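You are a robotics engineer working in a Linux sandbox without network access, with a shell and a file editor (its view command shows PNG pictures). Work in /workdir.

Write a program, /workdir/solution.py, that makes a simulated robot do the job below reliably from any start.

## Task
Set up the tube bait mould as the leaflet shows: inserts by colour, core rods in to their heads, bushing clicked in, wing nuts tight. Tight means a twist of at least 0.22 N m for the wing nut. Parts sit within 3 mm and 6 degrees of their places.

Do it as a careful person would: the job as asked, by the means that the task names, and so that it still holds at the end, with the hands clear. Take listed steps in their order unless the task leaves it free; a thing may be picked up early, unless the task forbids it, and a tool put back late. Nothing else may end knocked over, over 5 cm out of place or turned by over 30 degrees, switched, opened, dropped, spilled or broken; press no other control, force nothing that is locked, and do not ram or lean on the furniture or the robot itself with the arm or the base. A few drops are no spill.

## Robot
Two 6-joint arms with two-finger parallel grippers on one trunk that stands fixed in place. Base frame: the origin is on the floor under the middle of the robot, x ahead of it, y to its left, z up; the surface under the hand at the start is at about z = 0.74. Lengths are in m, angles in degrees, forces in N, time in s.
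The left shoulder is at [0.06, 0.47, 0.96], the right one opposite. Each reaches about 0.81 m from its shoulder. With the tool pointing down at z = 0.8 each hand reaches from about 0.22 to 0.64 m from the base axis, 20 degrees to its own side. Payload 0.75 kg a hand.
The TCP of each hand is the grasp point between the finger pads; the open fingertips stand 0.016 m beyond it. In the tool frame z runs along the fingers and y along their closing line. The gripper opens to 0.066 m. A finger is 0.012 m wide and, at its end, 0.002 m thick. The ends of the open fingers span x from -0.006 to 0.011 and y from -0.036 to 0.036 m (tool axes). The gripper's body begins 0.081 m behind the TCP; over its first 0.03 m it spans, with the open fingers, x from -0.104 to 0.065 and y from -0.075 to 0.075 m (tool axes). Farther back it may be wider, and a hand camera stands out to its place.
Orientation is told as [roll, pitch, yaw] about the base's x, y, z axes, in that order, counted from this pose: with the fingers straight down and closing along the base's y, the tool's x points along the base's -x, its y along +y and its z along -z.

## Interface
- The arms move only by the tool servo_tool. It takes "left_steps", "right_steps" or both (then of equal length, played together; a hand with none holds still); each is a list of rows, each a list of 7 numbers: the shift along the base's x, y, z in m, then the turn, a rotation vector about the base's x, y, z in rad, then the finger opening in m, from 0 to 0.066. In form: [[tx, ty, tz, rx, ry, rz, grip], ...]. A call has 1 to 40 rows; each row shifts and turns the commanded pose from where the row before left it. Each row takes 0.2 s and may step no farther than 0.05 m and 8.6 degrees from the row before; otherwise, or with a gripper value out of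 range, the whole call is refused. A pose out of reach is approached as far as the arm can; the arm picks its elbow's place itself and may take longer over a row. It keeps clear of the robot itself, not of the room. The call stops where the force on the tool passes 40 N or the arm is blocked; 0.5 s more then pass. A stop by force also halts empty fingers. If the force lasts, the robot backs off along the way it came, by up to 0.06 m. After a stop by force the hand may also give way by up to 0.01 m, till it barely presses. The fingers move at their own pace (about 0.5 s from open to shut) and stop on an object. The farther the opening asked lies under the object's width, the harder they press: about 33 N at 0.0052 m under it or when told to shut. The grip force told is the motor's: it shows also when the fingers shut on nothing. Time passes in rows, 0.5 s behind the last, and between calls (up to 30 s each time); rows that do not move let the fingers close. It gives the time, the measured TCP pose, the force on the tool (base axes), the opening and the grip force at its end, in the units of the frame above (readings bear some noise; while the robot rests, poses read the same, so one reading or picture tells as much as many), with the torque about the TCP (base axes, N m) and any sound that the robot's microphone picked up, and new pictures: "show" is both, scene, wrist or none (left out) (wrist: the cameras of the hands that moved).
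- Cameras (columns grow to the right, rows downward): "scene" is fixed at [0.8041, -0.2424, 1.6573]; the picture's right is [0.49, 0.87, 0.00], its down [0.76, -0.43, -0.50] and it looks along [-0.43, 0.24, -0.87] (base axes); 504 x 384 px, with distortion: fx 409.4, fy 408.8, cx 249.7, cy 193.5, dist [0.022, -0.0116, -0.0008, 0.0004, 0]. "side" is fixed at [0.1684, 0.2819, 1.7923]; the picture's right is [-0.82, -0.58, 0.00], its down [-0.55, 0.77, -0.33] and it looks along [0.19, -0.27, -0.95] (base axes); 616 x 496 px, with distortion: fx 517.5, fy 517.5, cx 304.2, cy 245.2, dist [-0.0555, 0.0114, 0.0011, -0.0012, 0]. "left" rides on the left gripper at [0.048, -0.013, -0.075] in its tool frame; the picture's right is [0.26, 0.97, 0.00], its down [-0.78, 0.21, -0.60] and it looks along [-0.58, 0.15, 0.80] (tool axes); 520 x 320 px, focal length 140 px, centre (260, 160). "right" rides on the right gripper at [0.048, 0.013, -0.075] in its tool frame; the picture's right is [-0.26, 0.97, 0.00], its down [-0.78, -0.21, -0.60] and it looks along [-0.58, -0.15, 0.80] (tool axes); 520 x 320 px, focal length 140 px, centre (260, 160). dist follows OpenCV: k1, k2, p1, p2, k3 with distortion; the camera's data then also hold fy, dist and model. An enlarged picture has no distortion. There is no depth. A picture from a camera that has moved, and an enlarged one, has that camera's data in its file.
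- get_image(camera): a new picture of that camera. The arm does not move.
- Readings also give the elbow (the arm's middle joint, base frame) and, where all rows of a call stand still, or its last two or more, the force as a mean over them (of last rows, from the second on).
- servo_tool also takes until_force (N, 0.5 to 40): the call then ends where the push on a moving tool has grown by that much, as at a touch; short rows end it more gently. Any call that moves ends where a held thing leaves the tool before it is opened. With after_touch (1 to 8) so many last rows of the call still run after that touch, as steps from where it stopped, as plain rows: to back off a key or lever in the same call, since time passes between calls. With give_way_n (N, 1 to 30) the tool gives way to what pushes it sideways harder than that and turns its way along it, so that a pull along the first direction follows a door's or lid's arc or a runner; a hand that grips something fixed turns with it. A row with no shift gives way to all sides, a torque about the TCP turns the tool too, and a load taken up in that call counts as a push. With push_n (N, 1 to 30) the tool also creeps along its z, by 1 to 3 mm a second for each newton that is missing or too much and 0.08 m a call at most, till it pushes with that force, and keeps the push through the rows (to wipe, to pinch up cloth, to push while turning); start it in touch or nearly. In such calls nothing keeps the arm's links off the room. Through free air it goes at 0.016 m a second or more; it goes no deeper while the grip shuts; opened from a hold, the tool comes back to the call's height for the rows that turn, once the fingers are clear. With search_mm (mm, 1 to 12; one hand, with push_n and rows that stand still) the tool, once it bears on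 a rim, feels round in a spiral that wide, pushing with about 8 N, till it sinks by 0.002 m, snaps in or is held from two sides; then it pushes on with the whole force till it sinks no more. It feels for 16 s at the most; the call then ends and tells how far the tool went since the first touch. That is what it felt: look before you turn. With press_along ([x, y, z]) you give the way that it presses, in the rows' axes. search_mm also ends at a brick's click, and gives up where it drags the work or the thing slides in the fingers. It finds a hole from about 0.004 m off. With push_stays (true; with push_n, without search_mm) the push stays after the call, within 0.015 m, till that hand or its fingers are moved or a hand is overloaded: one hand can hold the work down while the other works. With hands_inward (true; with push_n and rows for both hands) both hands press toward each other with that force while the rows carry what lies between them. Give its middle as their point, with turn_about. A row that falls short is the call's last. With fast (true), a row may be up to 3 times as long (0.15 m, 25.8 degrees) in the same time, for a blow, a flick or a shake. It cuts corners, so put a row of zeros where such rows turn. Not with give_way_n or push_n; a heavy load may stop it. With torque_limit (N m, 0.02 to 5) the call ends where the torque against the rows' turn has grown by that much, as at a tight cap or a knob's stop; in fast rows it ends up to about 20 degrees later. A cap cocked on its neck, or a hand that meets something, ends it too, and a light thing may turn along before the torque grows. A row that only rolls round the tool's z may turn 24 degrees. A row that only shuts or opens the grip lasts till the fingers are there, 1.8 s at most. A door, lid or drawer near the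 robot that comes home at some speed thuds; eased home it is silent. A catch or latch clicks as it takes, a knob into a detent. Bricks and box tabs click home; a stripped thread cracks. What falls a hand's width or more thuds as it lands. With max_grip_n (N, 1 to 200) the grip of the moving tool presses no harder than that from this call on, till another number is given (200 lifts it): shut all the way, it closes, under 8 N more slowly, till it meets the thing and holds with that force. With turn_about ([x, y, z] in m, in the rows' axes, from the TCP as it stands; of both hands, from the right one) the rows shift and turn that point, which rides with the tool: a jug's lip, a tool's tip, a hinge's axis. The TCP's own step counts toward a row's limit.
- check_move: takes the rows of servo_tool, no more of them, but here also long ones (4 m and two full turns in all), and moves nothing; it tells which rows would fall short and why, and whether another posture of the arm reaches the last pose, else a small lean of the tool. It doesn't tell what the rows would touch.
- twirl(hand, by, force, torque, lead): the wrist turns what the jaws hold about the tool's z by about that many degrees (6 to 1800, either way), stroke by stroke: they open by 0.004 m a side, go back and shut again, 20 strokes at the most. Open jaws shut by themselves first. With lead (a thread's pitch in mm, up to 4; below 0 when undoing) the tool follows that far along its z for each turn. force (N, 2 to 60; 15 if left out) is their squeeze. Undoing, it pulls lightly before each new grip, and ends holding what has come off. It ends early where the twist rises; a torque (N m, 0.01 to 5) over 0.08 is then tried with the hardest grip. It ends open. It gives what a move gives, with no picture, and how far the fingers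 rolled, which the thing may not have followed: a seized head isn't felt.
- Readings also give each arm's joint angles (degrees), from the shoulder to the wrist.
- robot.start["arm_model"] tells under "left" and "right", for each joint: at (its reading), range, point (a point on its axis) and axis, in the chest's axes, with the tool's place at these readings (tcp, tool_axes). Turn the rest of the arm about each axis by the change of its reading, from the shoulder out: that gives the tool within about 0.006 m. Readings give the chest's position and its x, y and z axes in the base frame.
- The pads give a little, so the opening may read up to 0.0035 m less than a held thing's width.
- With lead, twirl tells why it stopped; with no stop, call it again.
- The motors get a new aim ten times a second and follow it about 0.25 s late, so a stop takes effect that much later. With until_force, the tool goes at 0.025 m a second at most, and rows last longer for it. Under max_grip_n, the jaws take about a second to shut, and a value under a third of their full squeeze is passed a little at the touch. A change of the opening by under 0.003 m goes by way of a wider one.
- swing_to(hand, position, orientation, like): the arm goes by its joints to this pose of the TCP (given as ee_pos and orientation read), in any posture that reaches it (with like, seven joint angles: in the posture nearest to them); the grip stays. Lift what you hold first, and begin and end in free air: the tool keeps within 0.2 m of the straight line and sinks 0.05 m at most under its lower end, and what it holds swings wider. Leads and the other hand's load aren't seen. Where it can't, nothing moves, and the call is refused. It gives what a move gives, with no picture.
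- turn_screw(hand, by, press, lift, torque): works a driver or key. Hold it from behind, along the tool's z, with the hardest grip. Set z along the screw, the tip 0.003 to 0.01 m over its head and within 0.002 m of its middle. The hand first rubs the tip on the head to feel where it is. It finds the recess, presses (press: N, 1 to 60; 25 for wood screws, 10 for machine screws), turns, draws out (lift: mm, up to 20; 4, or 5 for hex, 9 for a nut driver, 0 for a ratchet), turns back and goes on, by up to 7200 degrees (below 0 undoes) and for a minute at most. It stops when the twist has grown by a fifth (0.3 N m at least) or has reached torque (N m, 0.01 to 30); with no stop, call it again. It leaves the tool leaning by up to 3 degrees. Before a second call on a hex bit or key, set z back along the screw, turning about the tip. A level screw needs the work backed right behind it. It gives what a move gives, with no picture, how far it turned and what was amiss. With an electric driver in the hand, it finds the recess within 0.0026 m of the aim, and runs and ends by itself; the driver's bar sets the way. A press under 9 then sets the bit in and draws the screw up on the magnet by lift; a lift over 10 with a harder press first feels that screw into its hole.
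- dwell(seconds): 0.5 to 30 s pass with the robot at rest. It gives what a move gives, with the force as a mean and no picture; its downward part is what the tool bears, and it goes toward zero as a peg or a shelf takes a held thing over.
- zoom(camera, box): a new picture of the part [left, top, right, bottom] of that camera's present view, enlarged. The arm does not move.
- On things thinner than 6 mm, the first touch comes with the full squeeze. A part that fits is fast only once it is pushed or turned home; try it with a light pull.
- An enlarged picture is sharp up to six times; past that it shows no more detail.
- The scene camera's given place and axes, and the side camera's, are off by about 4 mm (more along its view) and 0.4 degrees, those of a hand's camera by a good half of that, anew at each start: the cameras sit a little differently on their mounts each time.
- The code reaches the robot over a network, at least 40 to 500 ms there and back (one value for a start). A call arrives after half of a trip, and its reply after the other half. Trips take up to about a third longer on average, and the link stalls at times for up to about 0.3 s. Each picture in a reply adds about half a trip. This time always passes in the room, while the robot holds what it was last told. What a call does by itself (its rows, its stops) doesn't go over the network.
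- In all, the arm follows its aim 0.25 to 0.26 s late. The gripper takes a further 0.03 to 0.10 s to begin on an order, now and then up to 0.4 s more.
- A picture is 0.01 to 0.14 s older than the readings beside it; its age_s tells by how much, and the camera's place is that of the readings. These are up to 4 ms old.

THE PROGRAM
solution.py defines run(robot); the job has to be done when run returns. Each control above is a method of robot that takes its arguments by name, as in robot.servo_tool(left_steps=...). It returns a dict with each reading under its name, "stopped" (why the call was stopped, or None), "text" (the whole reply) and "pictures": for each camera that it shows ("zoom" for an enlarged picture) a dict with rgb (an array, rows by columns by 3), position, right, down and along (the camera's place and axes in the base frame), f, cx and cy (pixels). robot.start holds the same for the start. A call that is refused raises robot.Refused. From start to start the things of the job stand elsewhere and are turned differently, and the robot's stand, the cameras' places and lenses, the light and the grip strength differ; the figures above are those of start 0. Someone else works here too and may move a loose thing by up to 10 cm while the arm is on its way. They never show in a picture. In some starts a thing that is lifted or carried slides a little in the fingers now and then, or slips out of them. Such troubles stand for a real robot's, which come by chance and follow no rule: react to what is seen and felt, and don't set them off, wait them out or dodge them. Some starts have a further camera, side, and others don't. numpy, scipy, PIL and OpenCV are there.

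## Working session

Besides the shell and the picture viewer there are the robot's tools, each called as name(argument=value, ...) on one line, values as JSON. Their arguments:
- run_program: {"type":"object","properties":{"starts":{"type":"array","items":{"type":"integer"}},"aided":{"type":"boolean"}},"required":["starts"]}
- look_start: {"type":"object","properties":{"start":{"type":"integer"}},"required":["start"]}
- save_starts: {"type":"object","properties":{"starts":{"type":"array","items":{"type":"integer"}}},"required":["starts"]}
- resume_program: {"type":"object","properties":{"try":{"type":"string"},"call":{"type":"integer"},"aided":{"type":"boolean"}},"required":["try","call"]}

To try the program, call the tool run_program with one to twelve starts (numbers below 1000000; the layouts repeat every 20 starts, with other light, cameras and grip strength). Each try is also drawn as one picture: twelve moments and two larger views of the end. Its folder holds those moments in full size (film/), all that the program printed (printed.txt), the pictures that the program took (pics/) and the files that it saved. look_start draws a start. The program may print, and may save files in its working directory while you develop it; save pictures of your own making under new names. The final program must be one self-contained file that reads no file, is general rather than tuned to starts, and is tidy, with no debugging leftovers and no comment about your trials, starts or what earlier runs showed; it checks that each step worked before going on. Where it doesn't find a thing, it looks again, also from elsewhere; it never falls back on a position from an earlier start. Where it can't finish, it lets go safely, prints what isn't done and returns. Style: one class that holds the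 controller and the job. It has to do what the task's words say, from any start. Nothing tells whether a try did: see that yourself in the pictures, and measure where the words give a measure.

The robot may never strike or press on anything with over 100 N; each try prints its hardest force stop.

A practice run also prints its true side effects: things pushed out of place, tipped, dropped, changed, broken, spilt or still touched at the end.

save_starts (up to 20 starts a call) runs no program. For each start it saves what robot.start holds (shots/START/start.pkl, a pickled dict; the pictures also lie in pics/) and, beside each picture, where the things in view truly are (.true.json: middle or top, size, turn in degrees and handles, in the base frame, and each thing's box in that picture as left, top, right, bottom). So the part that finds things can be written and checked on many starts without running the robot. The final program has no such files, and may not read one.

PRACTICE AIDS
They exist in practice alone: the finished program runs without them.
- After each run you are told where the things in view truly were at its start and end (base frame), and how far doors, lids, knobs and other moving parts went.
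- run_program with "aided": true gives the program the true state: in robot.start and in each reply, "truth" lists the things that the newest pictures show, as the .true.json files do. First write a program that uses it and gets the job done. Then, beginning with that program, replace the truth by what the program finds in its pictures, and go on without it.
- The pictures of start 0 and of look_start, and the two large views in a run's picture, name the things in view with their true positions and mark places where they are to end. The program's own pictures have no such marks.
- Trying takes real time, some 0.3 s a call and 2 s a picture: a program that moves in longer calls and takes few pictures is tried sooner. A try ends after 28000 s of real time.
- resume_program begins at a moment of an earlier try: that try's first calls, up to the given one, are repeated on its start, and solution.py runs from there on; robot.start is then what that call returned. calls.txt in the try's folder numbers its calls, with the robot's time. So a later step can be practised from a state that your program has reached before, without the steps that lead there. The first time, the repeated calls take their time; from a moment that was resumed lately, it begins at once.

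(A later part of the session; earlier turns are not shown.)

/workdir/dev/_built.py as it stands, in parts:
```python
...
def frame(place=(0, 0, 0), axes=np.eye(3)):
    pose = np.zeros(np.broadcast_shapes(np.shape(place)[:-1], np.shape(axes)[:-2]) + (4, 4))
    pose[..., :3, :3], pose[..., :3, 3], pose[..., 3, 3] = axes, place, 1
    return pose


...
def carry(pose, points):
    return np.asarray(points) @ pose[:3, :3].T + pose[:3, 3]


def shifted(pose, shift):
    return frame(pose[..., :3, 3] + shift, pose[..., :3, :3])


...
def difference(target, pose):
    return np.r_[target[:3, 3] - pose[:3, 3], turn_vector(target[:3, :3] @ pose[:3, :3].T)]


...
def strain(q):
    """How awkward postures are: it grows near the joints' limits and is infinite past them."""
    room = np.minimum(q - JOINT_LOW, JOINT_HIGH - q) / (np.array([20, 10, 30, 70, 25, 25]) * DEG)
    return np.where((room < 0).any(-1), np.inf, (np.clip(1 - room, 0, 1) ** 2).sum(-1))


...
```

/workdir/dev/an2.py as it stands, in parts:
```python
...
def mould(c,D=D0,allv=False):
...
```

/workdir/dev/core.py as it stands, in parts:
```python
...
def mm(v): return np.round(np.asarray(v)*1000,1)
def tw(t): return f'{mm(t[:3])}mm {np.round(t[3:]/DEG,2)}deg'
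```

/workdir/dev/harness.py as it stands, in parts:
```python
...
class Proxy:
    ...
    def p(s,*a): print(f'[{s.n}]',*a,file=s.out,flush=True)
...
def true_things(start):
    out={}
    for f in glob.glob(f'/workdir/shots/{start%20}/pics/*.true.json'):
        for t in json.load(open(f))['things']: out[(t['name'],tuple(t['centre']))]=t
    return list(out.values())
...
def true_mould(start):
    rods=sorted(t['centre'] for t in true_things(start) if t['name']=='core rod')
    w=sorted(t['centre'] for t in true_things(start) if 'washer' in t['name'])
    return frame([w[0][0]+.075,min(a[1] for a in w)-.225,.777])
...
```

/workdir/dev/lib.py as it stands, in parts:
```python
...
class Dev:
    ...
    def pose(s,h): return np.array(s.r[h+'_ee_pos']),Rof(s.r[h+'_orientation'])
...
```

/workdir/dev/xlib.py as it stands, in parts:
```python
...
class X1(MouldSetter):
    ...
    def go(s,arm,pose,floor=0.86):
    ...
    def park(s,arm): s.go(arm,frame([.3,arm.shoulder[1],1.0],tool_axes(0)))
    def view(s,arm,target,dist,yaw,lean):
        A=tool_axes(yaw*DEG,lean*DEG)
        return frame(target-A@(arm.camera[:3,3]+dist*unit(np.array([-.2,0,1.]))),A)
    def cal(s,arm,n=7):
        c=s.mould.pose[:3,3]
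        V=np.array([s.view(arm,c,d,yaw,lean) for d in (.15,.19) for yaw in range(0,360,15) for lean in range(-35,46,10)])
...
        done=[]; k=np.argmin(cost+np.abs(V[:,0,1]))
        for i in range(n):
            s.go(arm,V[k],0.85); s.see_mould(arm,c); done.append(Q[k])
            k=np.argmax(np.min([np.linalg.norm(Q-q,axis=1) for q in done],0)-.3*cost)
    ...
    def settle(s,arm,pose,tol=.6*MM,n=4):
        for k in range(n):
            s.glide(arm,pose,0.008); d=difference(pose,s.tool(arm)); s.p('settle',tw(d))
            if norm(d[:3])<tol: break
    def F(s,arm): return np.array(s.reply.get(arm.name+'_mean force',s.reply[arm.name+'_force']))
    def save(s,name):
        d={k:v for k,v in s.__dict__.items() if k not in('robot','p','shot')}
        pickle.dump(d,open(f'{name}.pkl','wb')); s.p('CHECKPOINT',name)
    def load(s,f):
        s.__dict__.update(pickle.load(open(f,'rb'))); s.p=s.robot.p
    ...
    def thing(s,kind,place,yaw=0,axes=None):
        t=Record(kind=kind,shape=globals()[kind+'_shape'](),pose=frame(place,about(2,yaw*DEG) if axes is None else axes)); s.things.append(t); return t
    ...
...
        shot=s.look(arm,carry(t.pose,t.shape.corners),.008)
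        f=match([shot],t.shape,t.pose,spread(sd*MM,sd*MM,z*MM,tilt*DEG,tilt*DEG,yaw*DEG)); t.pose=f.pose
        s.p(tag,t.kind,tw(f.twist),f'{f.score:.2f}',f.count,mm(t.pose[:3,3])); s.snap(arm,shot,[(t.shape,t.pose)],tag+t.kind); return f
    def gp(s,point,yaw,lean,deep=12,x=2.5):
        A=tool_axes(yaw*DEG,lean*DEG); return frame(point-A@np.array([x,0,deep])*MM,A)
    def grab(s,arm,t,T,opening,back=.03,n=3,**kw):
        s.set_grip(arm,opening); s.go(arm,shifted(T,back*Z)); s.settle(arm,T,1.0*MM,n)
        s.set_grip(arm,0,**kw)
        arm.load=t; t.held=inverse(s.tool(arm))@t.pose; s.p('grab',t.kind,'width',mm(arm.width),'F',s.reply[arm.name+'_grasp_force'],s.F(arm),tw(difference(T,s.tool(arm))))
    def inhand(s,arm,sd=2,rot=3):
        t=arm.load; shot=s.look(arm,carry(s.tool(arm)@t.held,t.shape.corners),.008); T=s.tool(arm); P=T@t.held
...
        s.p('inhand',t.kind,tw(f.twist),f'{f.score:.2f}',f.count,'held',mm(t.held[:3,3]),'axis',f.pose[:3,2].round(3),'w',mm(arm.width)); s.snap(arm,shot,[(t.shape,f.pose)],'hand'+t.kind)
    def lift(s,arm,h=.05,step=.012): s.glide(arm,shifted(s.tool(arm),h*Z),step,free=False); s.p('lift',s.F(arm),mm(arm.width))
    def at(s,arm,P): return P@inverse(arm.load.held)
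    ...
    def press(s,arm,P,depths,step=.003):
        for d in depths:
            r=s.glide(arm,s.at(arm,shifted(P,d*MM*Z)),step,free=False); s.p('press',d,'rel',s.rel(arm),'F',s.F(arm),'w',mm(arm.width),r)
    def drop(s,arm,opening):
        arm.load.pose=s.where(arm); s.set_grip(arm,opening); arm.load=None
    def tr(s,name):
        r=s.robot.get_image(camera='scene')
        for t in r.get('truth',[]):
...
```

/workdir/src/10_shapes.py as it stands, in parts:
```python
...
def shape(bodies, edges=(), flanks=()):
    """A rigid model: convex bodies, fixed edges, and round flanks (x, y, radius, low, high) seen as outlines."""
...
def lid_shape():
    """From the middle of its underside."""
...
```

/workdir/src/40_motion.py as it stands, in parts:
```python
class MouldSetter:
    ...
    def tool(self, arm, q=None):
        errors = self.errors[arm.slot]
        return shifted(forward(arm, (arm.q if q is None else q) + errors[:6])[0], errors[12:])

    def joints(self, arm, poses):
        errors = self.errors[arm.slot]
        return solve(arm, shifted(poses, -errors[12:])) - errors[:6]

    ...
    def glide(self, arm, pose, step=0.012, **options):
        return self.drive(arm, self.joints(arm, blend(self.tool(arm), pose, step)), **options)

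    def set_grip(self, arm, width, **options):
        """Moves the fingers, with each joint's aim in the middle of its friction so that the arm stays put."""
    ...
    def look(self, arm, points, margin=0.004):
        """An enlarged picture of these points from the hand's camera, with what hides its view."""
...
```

```bash
cd /workdir; cat dev/xlib.py dev/exp.py
```

```text
from harness import *
class X1(MouldSetter):
    def setup(s):
        s.p=s.robot.p; s.sn=start_number()
        s.mould=Record(shape=mould_shape(),pose=true_mould(s.sn)); s.L,s.R=s.arms
        for a in s.arms: s.renew_aim(a)
    def go(s,arm,pose,floor=0.86):
        q=s.joints(arm,pose); assert np.isfinite(strain(q)),(q/DEG)
        here=s.tool(arm)
        if here[2,3]<floor-0.01: s.glide(arm,shifted(here,(floor-here[2,3])*Z),0.03)
        up=shifted(pose,max(0,floor-pose[2,3])*Z)
        P=s.tool(arm,s.joint_way(arm,arm.q,s.joints(arm,up))); P[:,2,3]=np.maximum(P[:,2,3],floor-.01)
        path=s.joints(arm,P)
        if up[2,3]>pose[2,3]+1e-4: path=np.vstack([path,s.joints(arm,blend(up,pose))])
        r=s.drive(arm,path); s.p('go',arm.name,tw(difference(pose,s.tool(arm))),r)
    def park(s,arm): s.go(arm,frame([.3,arm.shoulder[1],1.0],tool_axes(0)))
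    def view(s,arm,target,dist,yaw,lean):
        A=tool_axes(yaw*DEG,lean*DEG)
        return frame(target-A@(arm.camera[:3,3]+dist*unit(np.array([-.2,0,1.]))),A)
    def cal(s,arm,n=7):
        c=s.mould.pose[:3,3]
        V=np.array([s.view(arm,c,d,yaw,lean) for d in (.15,.19) for yaw in range(0,360,15) for lean in range(-35,46,10)])
        Q=s.joints(arm,V); ok=(strain(Q)<1.2)&(np.abs(Q[:,5])<155*DEG)&(V[:,2,3]>.84)&(V[:,0,3]<c[0]+.03); V,Q=V[ok],Q[ok]; cost=strain(Q); s.p('views',len(V))
        done=[]; k=np.argmin(cost+np.abs(V[:,0,1]))
        for i in range(n):
            s.go(arm,V[k],0.85); s.see_mould(arm,c); done.append(Q[k])
            k=np.argmax(np.min([np.linalg.norm(Q-q,axis=1) for q in done],0)-.3*cost)
    def peek(s,arm,c):
        shot=s.look(arm,carry(s.mould.pose,s.mould.shape.corners))
        f=match([shot],s.mould.shape,s.mould.pose,spread(*[2*MM]*3,*[.7*DEG]*3),c)
        return f'true-read {tw(-f.twist)} {f.score:.2f}'
    def see_mould(s,arm,c):
        shot=s.look(arm,carry(s.mould.pose,s.mould.shape.corners)); before=s.mould.pose; cam0=shot.pose
        seen=s.calibrate(arm,shot,c); e=s.errors[arm.slot]; s.shot=shot
        s.p('cal',int(shot.f),None if seen is None else tw(difference(cam0@inverse(shot.pose)@seen,before)),(e[:6]/DEG).round(1),mm(e[6:9]))
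        return seen
    def settle(s,arm,pose,tol=.6*MM,n=4):
        for k in range(n):
            s.glide(arm,pose,0.008); d=difference(pose,s.tool(arm)); s.p('settle',tw(d))
            if norm(d[:3])<tol: break
    def F(s,arm): return np.array(s.reply.get(arm.name+'_mean force',s.reply[arm.name+'_force']))
    def save(s,name):
        d={k:v for k,v in s.__dict__.items() if k not in('robot','p','shot')}
        pickle.dump(d,open(f'{name}.pkl','wb')); s.p('CHECKPOINT',name)
    def load(s,f):
        s.__dict__.update(pickle.load(open(f,'rb'))); s.p=s.robot.p
    # ---- manipulation experiments
    def truth(s,name):
        return [t for t in true_things(s.sn) if name in t['name']]
    def thing(s,kind,place,yaw=0,axes=None):
        t=Record(kind=kind,shape=globals()[kind+'_shape'](),pose=frame(place,about(2,yaw*DEG) if axes is None else axes)); s.things.append(t); return t
    def snap(s,arm,shot,items,tag):
        im=overlay(shot,items,k=1,dot=10); Image.fromarray(im).save(f'{s.robot.n:03d}_{tag}.png')
    def find(s,arm,t,sd=3,yaw=5,tilt=.3,z=.4,tag='find'):
        shot=s.look(arm,carry(t.pose,t.shape.corners),.008)
        f=match([shot],t.shape,t.pose,spread(sd*MM,sd*MM,z*MM,tilt*DEG,tilt*DEG,yaw*DEG)); t.pose=f.pose
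        s.p(tag,t.kind,tw(f.twist),f'{f.score:.2f}',f.count,mm(t.pose[:3,3])); s.snap(arm,shot,[(t.shape,t.pose)],tag+t.kind); return f
    def gp(s,point,yaw,lean,deep=12,x=2.5):
        A=tool_axes(yaw*DEG,lean*DEG); return frame(point-A@np.array([x,0,deep])*MM,A)
    def grab(s,arm,t,T,opening,back=.03,n=3,**kw):
        s.set_grip(arm,opening); s.go(arm,shifted(T,back*Z)); s.settle(arm,T,1.0*MM,n)
        s.set_grip(arm,0,**kw)
        arm.load=t; t.held=inverse(s.tool(arm))@t.pose; s.p('grab',t.kind,'width',mm(arm.width),'F',s.reply[arm.name+'_grasp_force'],s.F(arm),tw(difference(T,s.tool(arm))))
    def inhand(s,arm,sd=2,rot=3):
        t=arm.load; shot=s.look(arm,carry(s.tool(arm)@t.held,t.shape.corners),.008); T=s.tool(arm); P=T@t.held
        f=fit([shot],t.shape,P,spread(*[sd*MM]*3,*[rot*DEG]*3),centre=T[:3,3],widths=(9,7,5,4,3,2,1.4,1,.7,.7)); t.held=inverse(T)@f.pose; t.pose=f.pose
        s.p('inhand',t.kind,tw(f.twist),f'{f.score:.2f}',f.count,'held',mm(t.held[:3,3]),'axis',f.pose[:3,2].round(3),'w',mm(arm.width)); s.snap(arm,shot,[(t.shape,f.pose)],'hand'+t.kind)
    def lift(s,arm,h=.05,step=.012): s.glide(arm,shifted(s.tool(arm),h*Z),step,free=False); s.p('lift',s.F(arm),mm(arm.width))
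    def at(s,arm,P): return P@inverse(arm.load.held)
    def where(s,arm): return s.tool(arm)@arm.load.held
    def rel(s,arm): return mm(carry(inverse(s.mould.pose),s.where(arm)[:3,3]))
    def cover(s,arm,c):
        shot=s.look(arm,carry(s.mould.pose,s.mould.shape.corners)); before=s.mould.pose; cam0=shot.pose
        if arm.load is not None: shot.covers.append((arm.load.shape,s.where(arm),2*MM))
        extra=shot.covers[2:]; seen=s.calibrate(arm,shot,c); shot.covers+=extra
        s.p('cover',int(shot.f),None if seen is None else tw(difference(cam0@inverse(shot.pose)@seen,before))); s.snap(arm,shot,[(s.mould.shape,s.mould.pose)],'mould')
    def press(s,arm,P,depths,step=.003):
        for d in depths:
            r=s.glide(arm,s.at(arm,shifted(P,d*MM*Z)),step,free=False); s.p('press',d,'rel',s.rel(arm),'F',s.F(arm),'w',mm(arm.width),r)
    def drop(s,arm,opening):
        arm.load.pose=s.where(arm); s.set_grip(arm,opening); arm.load=None
    def tr(s,name):
        r=s.robot.get_image(camera='scene')
        for t in r.get('truth',[]):
            if name in t['name'] and abs(t['centre'][1]-s.mould.pose[1,3])<.12: s.p('TRUE',t['name'],t['centre'],t['yaw'],t['tilt'],t['foot_top_z'])
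    def wiggle(s,arm,P,depth,radius,turns=2,yaw=0):
        a=np.linspace(0,2*np.pi*turns,12*turns+1); r=radius*MM*np.minimum(1,a/np.pi/turns*1.2)
        poses=[s.at(arm,twisted(P,np.r_[k*np.cos(b),k*np.sin(b),depth*MM,0,0,yaw*DEG*np.sin(b*1.5)])) for b,k in zip(a,r)]+[s.at(arm,shifted(P,depth*MM*Z))]*2
        r=s.drive(arm,s.joints(arm,np.array(poses)),free=False); s.p('wiggle',depth,'rel',s.rel(arm),'F',s.F(arm),r)
    def wing(s,a,n):
        shot=s.look(a,carry(n.pose,block((-21,21),(-21,21),(0,22))*MM),.002)
        F=[fit([shot],n.shape,twisted(n.pose,np.r_[0,0,0,0,0,y*DEG]),spread(.7*MM,.7*MM,1*MM,.3*DEG,.3*DEG,10*DEG),widths=(14,9,6,4,3,2,1.4,1)) for y in range(0,180,15)]
        f=max(F,key=lambda f:f.score); n.pose=f.pose; s.p('wing',round(heading(n.pose[:3,0])/DEG%180),mm(carry(inverse(s.mould.pose),n.pose[:3,3])),round(f.score,2)); s.snap(a,shot,[(n.shape,n.pose)],'wing')
    def spanner(s,a,n,lean,roll,up=0,h=.0075):
        c=carry(s.mould.pose,[0,.085,0]); c[2]=n.pose[2,3]+h
        z=unit(unit((c-a.shoulder)*[1,1,0])*np.tan(lean*DEG)-Z); y=unit(np.cross(z,n.pose[:3,0])); A=np.c_[np.cross(y,z),y,z]@about(2,roll*DEG)
        return frame(c-A@[.001,0,.015+up],A)
from xlib import *
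def run(robot):
    J=X1.__new__(X1); J.robot=Proxy(robot,42); J.load('/workdir/runs/016_start1/lidon.pkl'); p=J.p; a=J.L; M=J.mould.pose; J.mould.shape=lid_shape()
    n=J.thing('nut',carry(M,[-.075,.335,-.0194]))
    J.go(a,J.view(a,n.pose[:3,3],.13,0,25)); J.find(a,n)
    J.grab(a,n,J.gp(carry(n.pose,[0,0,.006]),0,30,12,4),.035); J.lift(a,.06); J.inhand(a)
    P=J.mould.pose@frame([0,.085,.025],about(2,-30*DEG)); J.go(a,J.at(a,shifted(P,.005*Z)),.86); J.inhand(a,1,1); J.settle(a,J.at(a,shifted(P,.003*Z)),.8*MM)
    J.press(a,P,[-2]); 
    poses=[J.at(a,twisted(P,np.r_[0,0,-2*MM,0,0,-t*DEG])) for t in range(5,31,5)]
    J.drive(a,J.joints(a,np.array(poses)),free=False); p('rot',J.rel(a)); J.inhand(a,1,2)
    J.glide(a,J.at(a,twisted(P,np.r_[0,0,5*MM,0,0,-30*DEG])),.003,free=False); p('pull',J.rel(a),J.F(a))
    J.drop(a,.03); J.lift(a,.04); J.wing(a,n)
    J.park(a); a=J.R; J.cal(a,6); off=J.mould.pose[:3,3]-true_mould(1)[:3,3]
    b=J.thing('bushing',off+[.425,-.132,.762]); S=[]
    for yaw,lean in ((40,35),(110,25),(-30,25),(45,0)):
        J.go(a,J.view(a,b.pose[:3,3],.11,yaw,lean),.87); s=J.look(a,carry(b.pose,b.shape.corners),.006); s.image=None; S.append(s)
    pickle.dump((b.pose,S),open('bush.pkl','wb')); J.find(a,b)
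    J.grab(a,b,J.gp(carry(b.pose,[0,0,.007]),0,25,12,3),.04); J.lift(a,.08); J.inhand(a)
    P=J.mould.pose@frame([.034,0,.0125+.011]); J.go(a,J.at(a,shifted(P,.02*Z)),.87); J.inhand(a,1,1); J.settle(a,J.at(a,shifted(P,.003*Z)),.8*MM); J.save('bush')
    J.press(a,P,[-2,-4,-6,-8]); J.inhand(a,1,1); J.tr('bush')
    J.drop(a,.032); J.lift(a,.04); J.find(a,b,1,1,2,2); J.tr('bush'); J.set_grip(a,.018); J.save('bushrel')
    top=carry(J.mould.pose,[.034,0,.0245]); T=J.gp(top,0,25,16,6); J.settle(a,shifted(T,.015*Z),1*MM)
    for d in (8,4,0,-4,-8,-12,-16,-20,-25):
        r=J.glide(a,shifted(T,d*MM*Z),.004,free=False); p('push',d,tw(difference(J.tool(a),T)),J.F(a),r)
    J.glide(a,shifted(T,.04*Z),free=False); J.tr('bush'); J.find(a,b,1,1,2,3)
```

```bash
cd /workdir; cat runs/020_start1/log.txt | tail -40; cat shots/0/pics/000_scene.true.json | head -c 3500
```

```text
[43] go left [ 0.3 -1.3  1.8]mm [-0.16 -0.25 -0.26]deg None
[44] find nut [ 0.9 -0.4  0.3]mm [-0.04 -0.   -0.02]deg 0.64 142 [365.1 334.4 758.1]
[47] go left [2.3 0.2 4.2]mm [-0.27 -0.65  0.1 ]deg None
[48] settle [ 1.2 -1.1  1.5]mm [ 0.05 -0.76  0.18]deg
[49] settle [-1.  -0.1 -0.8]mm [ 0.23  0.22 -0.03]deg
[50] settle [ 0.  -0.3 -0. ]mm [-0.02  0.13 -0.08]deg
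[51] grab nut width 15.7 F 32.9 [ 0.3 -2.4 -0.5] [ 0.   0.2 -0. ]mm [ 0.06  0.13 -0.13]deg
[52] lift [ 0.7  0.2 -4.8] 15.7
[53] inhand nut [ 0.8 -0.3  0.5]mm [-1.67 -0.43 -0.73]deg 0.65 97 held [ 5.9 -0.6 17.2] axis [-0.014  0.028  1.   ] w 15.7
[55] go left [1.6 1.3 0.7]mm [-0.2  -0.18  0.15]deg None
[56] inhand nut [-0.2  0.2  0.1]mm [-0.06 -0.35  0.16]deg 0.66 96 held [ 6.  -0.5 17. ] axis [-0.003 -0.004  1.   ] w 15.7
[57] settle [ 0.3 -0.4  0.5]mm [-0.14  0.17 -0.11]deg
[58] press -2 rel [-0.4 84.6 23.8] F [-2.9  3.6  4.2] w 15.8 None
[59] rot [-0.8 84.5 23.8]
[60] inhand nut [ 0.1 -0.  -0.1]mm [-0.16  0.37 -0.23]deg 0.66 106 held [ 6.  -0.6 17.1] axis [0.005 0.003 1.   ] w 15.8
[61] pull [-2.5 85.1 23.6] [  7.7  -9.5 -11.2]
[63] lift [ 0.5 -0.9 -3.8] 30.0
[64] wing 120 [-2.4 85.3 24.5] 0.81
[65] go left [-1.1  0.2 -3. ]mm [-0.26  0.91 -0.13]deg None
[65] views 123
[66] go right [0.6 2.3 7.2]mm [ 0.82 -0.3   0.08]deg None
[67] cal 207 [ -2.6 -10.4  -1.1]mm [-3.04  0.91  4.06]deg [ 0.1  0.2 -0.3 -0.3 -1.2  5. ] [0.2 0.7 0.2]
[69] go right [1.7 1.6 6.2]mm [ 0.8  -0.41  0.08]deg None
[70] cal 278 [-0.2 -0.4 -0.2]mm [ 0.12 -0.01  0.13]deg [ 0.2  0.2 -0.3 -0.4 -1.1  5.2] [0.5 0.3 0.1]
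[71] go right [-0.   0.3 -1.5]mm [-0.05  0.26 -0.25]deg None
[72] cal 267 [-0.5 -0.5 -0.2]mm [-0.32  0.55  0.09]deg [-0.1  0.3 -0.5 -0.3 -1.3  4.5] [0.5 0.8 0.8]
[73] go right [-1.2 -0.6 -0.6]mm [-0.16  0.04  0.22]deg None
[74] cal 237 [ 0.1 -0.6 -0.3]mm [0.09 0.15 0.08]deg [-0.2  0.3 -0.5 -0.3 -1.2  4.3] [0.6 0.5 1.5]
[75] go right [ 0.4 -0.6  0.9]mm [ 0.26  0.15 -0.1 ]deg None
[76] cal 316 [ 0.4 -0.   0.5]mm [0.12 0.1  0.07]deg [-0.2  0.1 -0.3 -0.3 -1.3  4.2] [0.7 0.7 1.9]
[77] go right [-1.4 -0.1 -0.1]mm [-0.37 -0.06 -0.07]deg None
[78] cal 250 [-0.1  0.7  0.2]mm [-0.06  0.04  0.04]deg [-0.2  0.2 -0.5 -0.4 -1.3  4.3] [0.5 0.7 2. ]
{"time_s": 0.0, "things": [{"name": "guide pin", "centre": [0.303, -0.042, 0.766], "size": [0.012, 0.012, 0.03], "yaw": -22.0, "tilt": 0, "foot_top_z": [0.751, 0.781], "box": [216, 180, 221, 189]}, {"name": "guide pin", "centre": [0.489, -0.092, 0.766], "size": [0.012, 0.012, 0.03], "yaw": -31.0, "tilt": 0, "foot_top_z": [0.751, 0.781], "box": [234, 249, 239, 258]}, {"name": "red skirt insert", "centre": [0.331, -0.245, 0.759], "size": [0.02, 0.026, 0.016], "yaw": -95.0, "tilt": 0, "foot_top_z": [0.751, 0.767], "box": [143, 223, 155, 238]}, {"name": "core rod", "centre": [0.526, -0.14, 0.765], "size": [0.015, 0.015, 0.087], "yaw": -90.0, "tilt": 90, "foot_top_z": [0.757, 0.774], "box": [214, 260, 236, 293]}, {"name": "gold skirt insert", "centre": [0.344, -0.3, 0.759], "size": [0.02, 0.026, 0.016], "yaw": -83.0, "tilt": 0, "foot_top_z": [0.751, 0.767], "box": [123, 238, 137, 253]}, {"name": "core rod", "centre": [0.526, -0.178, 0.765], "size": [0.015, 0.015, 0.087], "yaw": -90.0, "tilt": 90, "foot_top_z": [0.757, 0.774], "box": [199, 267, 221, 302]}, {"name": "green skirt insert", "centre": [0.43, -0.119, 0.759], "size": [0.02, 0.026, 0.016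], "yaw": -153.0, "tilt": 0, "foot_top_z": [0.751, 0.767], "box": [208, 232, 221, 247]}, {"name": "core rod", "centre": [0.526, -0.216, 0.765], "size": [0.015, 0.015, 0.087], "yaw": -90.0, "tilt": 90, "foot_top_z": [0.757, 0.774], "box": [183, 275, 205, 310]}, {"name": "blue skirt insert", "centre": [0.415, -0.27, 0.759], "size": [0.02, 0.026, 0.016], "yaw": -90.0, "tilt": 0, "foot_top_z": [0.751, 0.767], "box": [146, 257, 160, 272]}, {"name": "core rod", "centre": [0.526, -0.254, 0.765], "size": [0.015, 0.015, 0.087], "yaw": -90.0, "tilt": 90, "foot_top_z": [0.757, 0.774], "box": [168, 283, 189, 320]}, {"name": "purple skirt insert", "centre": [0.407, -0.166, 0.759], "size": [0.02, 0.026, 0.016], "yaw": -25.0, "tilt": 0, "foot_top_z": [0.751, 0.767], "box": [187, 235, 199, 246]}, {"name": "core rod", "centre": [0.526, -0.292, 0.765], "size": [0.015, 0.015, 0.087], "yaw": -90.0, "tilt": 90, "foot_top_z": [0.757, 0.774], "box": [153, 292, 173, 329]}, {"name": "tube mould lid", "centre": [0.535, 0.34, 0.784], "size": [0.2, 0.1, 0.042], "yaw": -90.0, "tilt": 0, "foot_top_z": [0.763, 0.805], "box": [352, 156, 441, 223]}, {"name": "clamp washer", "centre": [0.41, 0.275, 0.761], "size": [0.024, 0.024, 0.005], "yaw": -90.0, "tilt": 0, "foot_top_z": [0.759, 0.764], "box": [340, 160, 349, 168]}, {"name": "clamp washer", "centre": [0.41, 0.325, 0.761], "size": [0.024, 0.024, 0.005], "yaw": -90.0, "tilt": 0, "foot_top_z": [0.759, 0.764], "box": [356, 152, 365, 161]}, {"name": "sprue bushing", "centre": [0.385, -0.063, 0.762], "size": [0.025, 0.025, 0.023], "yaw": 37.0, "tilt": 0, "foot_top_z": [0.751, 0.774], "box": [221, 207, 232, 218]}]}
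```

View /workdir/start0/pics/000_scene.png

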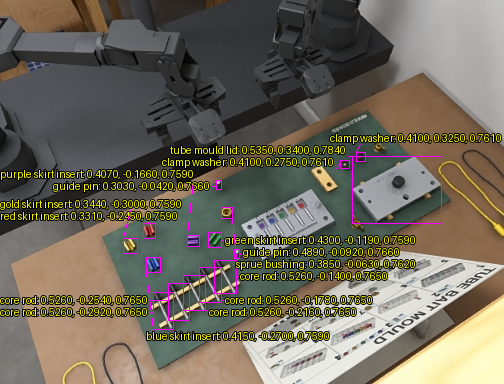

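```bash
cd /workdir/dev; cat > t10.py <<'E'
from harness import *
for s in range(20):
    T=true_things(s); M=true_mould(s)[:3,3]
    out=[]
    for t in sorted(T,key=lambda t:t['name']):
        n=t['name']
        if 'rod' in n or 'washer' in n: continue
        c=t['centre']; out.append(f"{n.split()[0][:4] if 'lid' not in n else 'lid'}({c[0]*1000:.0f},{c[1]*1000:.0f},{c[2]*1000:.0f}"+(f" t{t['tilt']}" if t['tilt'] else '')+(f" y{t['yaw']:.0f}" if 'lid' in n else '')+")")
    print(s,mm(M[:2]),len(T),' '.join(out))
E
python t10.py; cat > exp.py <<'E'
from xlib import *
def run(robot):
    J=X1.__new__(X1); J.robot=Proxy(robot,42); J.load('/workdir/runs/016_start1/lidon.pkl'); p=J.p; a=J.L; M=J.mould.pose; J.mould.shape=lid_shape()
    J.park(a); a=J.R; J.cal(a,5); off=J.mould.pose[:3,3]-true_mould(1)[:3,3]
    b=J.thing('bushing',off+[.425,-.132,.762]); S=[]
    for yaw,lean in ((40,20),(110,15),(-30,25),(45,0),(0,15)):
        V=J.view(a,b.pose[:3,3],.11,yaw,lean)
        if not np.isfinite(strain(J.joints(a,V))): continue
        J.go(a,V,.87); s=J.look(a,carry(b.pose,b.shape.corners),.006); s.image=None; S.append(s)
    pickle.dump((b.pose,S),open('bush.pkl','wb')); J.find(a,b)
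    J.grab(a,b,J.gp(carry(b.pose,[0,0,.007]),0,20,12,3),.04); J.lift(a,.08); J.inhand(a)
    P=J.mould.pose@frame([.034,0,.0125+.011]); J.go(a,J.at(a,shifted(P,.02*Z)),.87); J.inhand(a,1,1); J.settle(a,J.at(a,shifted(P,.003*Z)),.8*MM); J.save('bush')
    J.press(a,P,[-2,-4,-6,-8]); J.inhand(a,1,1); J.tr('bush')
    J.drop(a,.032); J.lift(a,.04); J.find(a,b,1,1,2,2); J.tr('bush'); J.set_grip(a,.018); J.save('bushrel')
    top=carry(J.mould.pose,[.034,0,.0245]); T=J.gp(top,0,20,16,6); J.settle(a,shifted(T,.015*Z),1*MM)
    for d in (8,4,0,-4,-8,-12,-16,-20,-25):
        r=J.glide(a,shifted(T,d*MM*Z),.004,free=False); p('push',d,tw(difference(J.tool(a),T)),J.F(a),r)
    J.glide(a,shifted(T,.04*Z),free=False); J.tr('bush'); J.find(a,b,1,1,2,3)
E
```

```text
0 [485.  50.] 16 blue(415,-270,759) gold(344,-300,759) gree(430,-119,759) guid(303,-42,766) guid(489,-92,766) purp(407,-166,759) red(331,-245,759) spru(385,-63,762) lid(535,340,784 y-90)
1 [435.   0.] 16 blue(310,-307,759) gold(394,-371,759) gree(276,-179,759) guid(537,-5,766) guid(312,342,766) purp(354,-225,759) red(379,-276,759) spru(425,-132,762) lid(485,290,784 y-90)
2 [535.   0.] 16 blue(465,-320,759) gold(399,-339,759) gree(359,-175,759) guid(440,51,766) guid(497,305,766) purp(497,-237,759) red(465,-280,759) spru(405,-157,762) lid(585,290,784 y-90)
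3 [485. 100.] 16 blue(393,-240,759) gold(341,-285,759) gree(415,-100,759) guid(368,523,755) guid(310,86,766) purp(345,-135,759) red(355,-184,759) spru(394,9,762) lid(535,390,784 y-90)
4 [485.  50.] 16 blue(321,-253,759) gold(396,-282,759) gree(349,-131,759) guid(600,143,766) guid(640,296,746 t90) purp(301,-163,759) red(415,-230,759) spru(378,-36,762) lid(535,340,784 y-90)
5 [485.  50.] 16 blue(320,-274,759) gold(412,-293,759) gree(394,-137,759) guid(360,153,766) guid(316,206,766) purp(318,-165,759) red(312,-212,759) spru(368,5,762) lid(535,340,784 y-90)
6 [535.   0.] 16 blue(396,-343,759) gold(445,-424,750 t90) gree(347,-208,759) guid(348,151,766) guid(654,-34,766) purp(394,-254,759) red(465,-280,759) spru(503,-161,762) lid(585,290,784 y-90)
7 [435.  50.] 16 blue(323,-288,759) gold(297,-377,748) gree(284,-157,759) guid(329,74,766) guid(260,347,766) purp(387,-198,759) red(406,-251,759) spru(392,-97,762) lid(485,340,784 y-90)
8 [435.   0.] 16 blue(297,-308,759) gold(341,-371,759) gree(377,-208,759) guid(528,64,766) guid(442,394,766) purp(313,-227,759) red(365,-280,759) spru(282,-165,762) lid(554,286,772 y-4)
9 [535.  50.] 16 blue(375,-248,759) gold(435,-305,759) gree(384,-146,759) guid(494,260,766) guid(378,124,766) purp(447,-166,759) red(437,-228,759) spru(415,-82,762) lid(585,340,784 y-90)
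10 [435.   0.] 16 blue(281,-321,759) gold(337,-418,748) gree(302,-223,759) guid(301,-7,766) guid(525,-117,766) purp(300,-264,759) red(365,-280,759) spru(336,-122,762) lid(485,290,784 y-90)
11 [535.   0.] 16 blue(419,-330,759) gold(395,-373,759) gree(438,-193,759) guid(485,365,766) guid(509,-134,766) purp(423,-240,759) red(469,-312,759) spru(355,-115,762) lid(585,290,784 y-90)
12 [485.  50.] 16 blue(383,-276,759) gold(366,-348,759) gree(415,-150,759) guid(340,207,766) guid(576,21,766) purp(316,-166,759) red(328,-252,759) spru(336,-23,762) lid(535,340,784 y-90)
13 [435.   0.] 16 blue(291,-389,759) gold(328,-443,748) gree(304,-184,759) guid(433,139,766) guid(545,-92,766) purp(292,-257,759) red(365,-280,759) spru(394,-136,762) lid(485,290,784 y-90)
14 [535.   0.] 16 blue(495,-346,759) gold(437,-379,759) gree(378,-169,759) guid(401,-89,766) guid(363,-68,766) purp(381,-224,759) red(412,-304,759) spru(352,-114,762) lid(585,290,784 y-90)
15 [435.   0.] 16 blue(292,-322,759) gold(356,-415,752 t37) gree(337,-204,759) guid(513,-9,766) guid(288,197,766) purp(270,-239,759) red(365,-280,759) spru(399,-134,762) lid(485,290,784 y-90)
16 [435.   0.] 16 blue(311,-294,759) gold(391,-391,759) gree(332,-188,759) guid(590,235,755) guid(416,132,766) purp(340,-238,759) red(397,-257,759) spru(274,-84,762) lid(485,290,784 y-90)
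17 [435.   0.] 16 blue(269,-320,759) gold(368,-410,754 t51) gree(403,-218,759) guid(549,-43,766) guid(543,-115,766) purp(305,-239,759) red(375,-266,759) spru(437,-137,762) lid(485,290,784 y-90)
18 [435.  50.] 16 blue(303,-255,759) gold(323,-314,759) gree(284,-117,759) guid(398,344,766) guid(264,131,766) purp(394,-196,759) red(348,-236,759) spru(299,-44,762) lid(485,340,784 y-90)
19 [435.   0.] 16 blue(293,-310,759) gold(380,-393,759) gree(313,-177,759) guid(561,302,766) guid(541,-53,766) purp(401,-209,759) red(343,-284,759) spru(294,-128,762) lid(485,290,784 y-90)
```

resume_program(try="016_start1", call=42, aided=true)

```text
start 1: the program ran to its end; ended at 235 s after 67 calls; force stops 0; side effects: none; picture: runs/021_start1/film.png
truly, at the start (base frame, m): guide pin middle [0.537, -0.005, 0.766], turned -32.0 degrees; guide pin middle [0.312, 0.342, 0.766], turned -63.0 degrees; red skirt insert middle [0.379, -0.276, 0.759], turned -136.0 degrees; core rod middle [0.476, -0.19, 0.765], turned -90.0 degrees; gold skirt insert middle [0.394, -0.371, 0.759], turned -54.0 degrees; core rod middle [0.476, -0.228, 0.765], turned -90.0 degrees; green skirt insert middle [0.276, -0.179, 0.759], turned -46.0 degrees; core rod middle [0.476, -0.266, 0.765], turned -90.0 degrees; blue skirt insert middle [0.31, -0.307, 0.759], turned 110.0 degrees; core rod middle [0.476, -0.304, 0.765], turned -90.0 degrees; purple skirt insert middle [0.354, -0.225, 0.759], turned 144.0 degrees; core rod middle [0.476, -0.342, 0.765], turned -90.0 degrees; tube mould lid middle [0.485, 0.29, 0.784], turned -90.0 degrees; clamp washer middle [0.36, 0.225, 0.761], turned -90.0 degrees; clamp washer middle [0.36, 0.275, 0.761], turned -90.0 degrees; sprue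 bushing middle [0.425, -0.132, 0.762], turned -101.0 degrees
truly, at the end (base frame, m): guide pin middle [0.537, -0.005, 0.766], turned -32.0 degrees; guide pin middle [0.312, 0.342, 0.766], turned -63.0 degrees; red skirt insert middle [0.379, -0.276, 0.759], turned -136.0 degrees; core rod middle [0.476, -0.19, 0.765], turned -90.0 degrees; gold skirt insert middle [0.394, -0.371, 0.759], turned -54.0 degrees; core rod middle [0.476, -0.228, 0.765], turned -90.0 degrees; green skirt insert middle [0.276, -0.179, 0.759], turned -46.0 degrees; core rod middle [0.476, -0.266, 0.765], turned -90.0 degrees; blue skirt insert middle [0.31, -0.307, 0.759], turned 110.0 degrees; core rod middle [0.476, -0.304, 0.765], turned -90.0 degrees; purple skirt insert middle [0.354, -0.225, 0.759], turned 144.0 degrees; core rod middle [0.476, -0.342, 0.765], turned -90.0 degrees; tube mould lid middle [0.436, 0.001, 0.798], turned -90.0 degrees; clamp washer middle [0.36, 0.225, 0.761], turned -90.0 degrees; clamp washer middle [0.36, 0.275, 0.761], turned -90.0 degrees; sprue bushing middle [0.424, -0.132, 0.762], turned -104.0 degrees
```

```bash
cd /workdir; d=$(ls -d runs/* | tail -1); echo $d; tail -42 $d/log.txt; ls $d
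```

```text
runs/021_start1
[58] go right [-2.2 -1.7 -4.9]mm [-0.71  0.57 -0.14]deg None
[61] go right [-0.  -0.7  1.2]mm [ 0.01 -0.16 -0.12]deg None
[64] go right [ -2.6  -1.3 -10.1]mm [-0.45  0.41 -1.09]deg None
[67] go right [1.3 0.1 3.6]mm [ 0.22 -0.21 -0.09]deg None
[69] find bushing [-0.6  1.  -0.4]mm [0.   0.12 0.  ]deg 0.61 122 [ 428.8 -132.   762. ]
[72] go right [ 0.9 -0.2  2.6]mm [ 0.19 -0.27 -0.37]deg None
[73] settle [-0.9  1.6 -0.6]mm [-0.07  0.05  0.14]deg
[74] settle [-0.8  2.6  1. ]mm [ 0.43 -0.21  0.2 ]deg
[75] settle [-1.6  1.4  0.6]mm [ 0.02  0.15 -0.03]deg
[76] grab bushing width 23.9 F 33.5 [-0.8 -1.2 -0.8] [-1.4  1.2  0.4]mm [ 0.01  0.25 -0.13]deg
[77]     servo_tool stopped: stopped in row 8 (right hand): the held thing left the tool; the commanded pose is now the measured one | stopped in row 8 (right hand): the held thing left the tool; the commanded pose is now the measured one
[77] lift [-1.4 -0.8  3.3] 0.2
[78] inhand bushing [-0.2 -0.5  0.3]mm [-0.84  0.71  0.02]deg 0.22 53 held [ 7.   0.4 17.2] axis [0.012 0.012 1.   ] w 0.2
[80] go right [ 0.1 -1.  -2.4]mm [-0.24 -0.09 -0.17]deg None
[81] inhand bushing [ 0.1 -0.5  0.2]mm [-0.16  0.04  0.  ]deg 0.17 52 held [ 6.9 -0.1 17.1] axis [ 0.004 -0.001  1.   ] w 0.2
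[82] settle [-1.2 -0.1  0.9]mm [0.06 0.25 0.08]deg
[83] settle [0.6 1.  1.4]mm [ 0.29 -0.33  0.15]deg
[84] settle [0.6 0.1 1.3]mm [-0.   -0.15  0.05]deg
[85] settle [ 0.3  0.1 -0.3]mm [-0.   -0.15  0.05]deg
[85] CHECKPOINT bush
[86] press -2 rel [34.  -0.5 21.4] F [0.4 1.7 2.1] w 0.2 None
[87] press -4 rel [33.3  1.  18.9] F [-2.7 -3.1  1.7] w 0.2 None
[88] press -6 rel [33.3  1.  18.6] F [-3.4 -3.6  1.4] w 0.2 None
[89] press -8 rel [35.3  0.9 16.6] F [-1.7 -2.3  1.5] w 0.2 None
[90] inhand bushing [ 0.1 -0.   0.1]mm [ 0.01 -0.1  -0.  ]deg 0.16 51 held [ 6.7 -0.1 17.1] axis [-0.008 -0.     1.   ] w 0.2
[91]     get_image stopped: None | taken
[93] lift [ 0.7  0.6 -4.6] 31.9
[94] find bushing [ 0.  -1.3 -0.3]mm [0.42 0.23 0.  ]deg 0.12 126 [474.3  -1.3 793.8]
[95]     get_image stopped: None | taken
[96] CHECKPOINT bushrel
[97] settle [ 0.9  0.2 -0.1]mm [ 0.05  0.07 -0.28]deg
[98] push 8 [-0.4  0.6  9.1]mm [ 0.15 -0.05  0.05]deg [-5.5 -5.9  1.8] None
[99] push 4 [-0.4 -1.2  1.1]mm [-0.42  0.12 -0.34]deg [2.2 3.1 2.1] None
[100] push 0 [-1.1 -0.6  0.5]mm [-0.15  0.24 -0.24]deg [ 7.8 10.2 -2.7] None
[101] push -4 [ 0.1 -0.6 -3.9]mm [-0.13 -0.06 -0.14]deg [0.6 1.9 2.9] None
[102] push -8 [ -0.5  -1.8 -10.9]mm [-0.52  0.12 -0.17]deg [-6.5 -8.3  2.6] None
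[103] push -12 [ -0.4  -1.7 -10.9]mm [-0.52  0.12 -0.17]deg [-5.9 -7.1  5.9] None
[104] push -16 [  0.2  -0.2 -10.9]mm [-0.01 -0.24  0.  ]deg [-0.8  0.3 11.2] None
[105] push -20 [  0.7   0.3 -10.8]mm [ 0.18 -0.33 -0.03]deg [-5.6 -6.3 10.5] None
[106] push -25 [  2.1   1.8 -11. ]mm [ 0.68 -0.69  0.04]deg [-2.8 -2.3 14.8] None
[108]     get_image stopped: None | taken
[109] find bushing [-0.6 -1.2 -3.8]mm [ 0.12 -0.14  0.  ]deg 0.14 125 [473.7  -2.5 790. ]
069_findbushing.png
078_handbushing.png
081_handbushing.png
090_handbushing.png
094_findbushing.png
109_findbushing.png
bush.pkl
bushrel.pkl
calls.pkl
calls.txt
film
film.png
log.txt
pics
printed.txt
solution.py
```

```bash
cd /workdir; d=runs/021_start1; cat v/m.py; ls $d/pics | tail -20; python v/m.py v/a.png 2 1 $d/069_findbushing.png $d/078_handbushing.png; cat $d/calls.txt | tail -42 | cut -c1-220 | head -12
```

```text
#!/usr/bin/env python3
"""montage: m.py out.png cols scale files..."""
import sys
from PIL import Image, ImageDraw
out,cols,sc=sys.argv[1],int(sys.argv[2]),float(sys.argv[3])
ims=[Image.open(f).convert('RGB') for f in sys.argv[4:]]
w=int(max(i.width for i in ims)*sc);h=int(max(i.height for i in ims)*sc)
W=Image.new('RGB',(w*cols,h*((len(ims)+cols-1)//cols)))
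for k,(i,f) in enumerate(zip(ims,sys.argv[4:])):
    i=i.resize((int(i.width*sc),int(i.height*sc)),Image.LANCZOS)
    ImageDraw.Draw(i).text((3,3),f.split('/')[-1][:-4],fill=(255,255,0))
    W.paste(i,((k%cols)*w,(k//cols)*h))
W.save(out)
091_zoom.json
091_zoom.png
092_zoom.json
092_zoom.png
102_zoom.json
102_zoom.png
106_zoom.json
106_zoom.png
115_zoom.json
115_zoom.png
116_scene.json
116_scene.png
119_zoom.json
119_zoom.png
120_scene.json
120_scene.png
134_scene.json
134_scene.png
135_zoom.json
135_zoom.png
68 182.1 s zoom
69 182.6 s zoom
70 184.3 s servo_tool
71 185.9 s servo_tool
72 188.7 s servo_tool
73 190.7 s servo_tool
74 191.7 s servo_tool
75 192.8 s servo_tool
76 194.2 s servo_tool
77 196.4 s servo_tool
78 196.7 s zoom
79 198.1 s servo_tool
```

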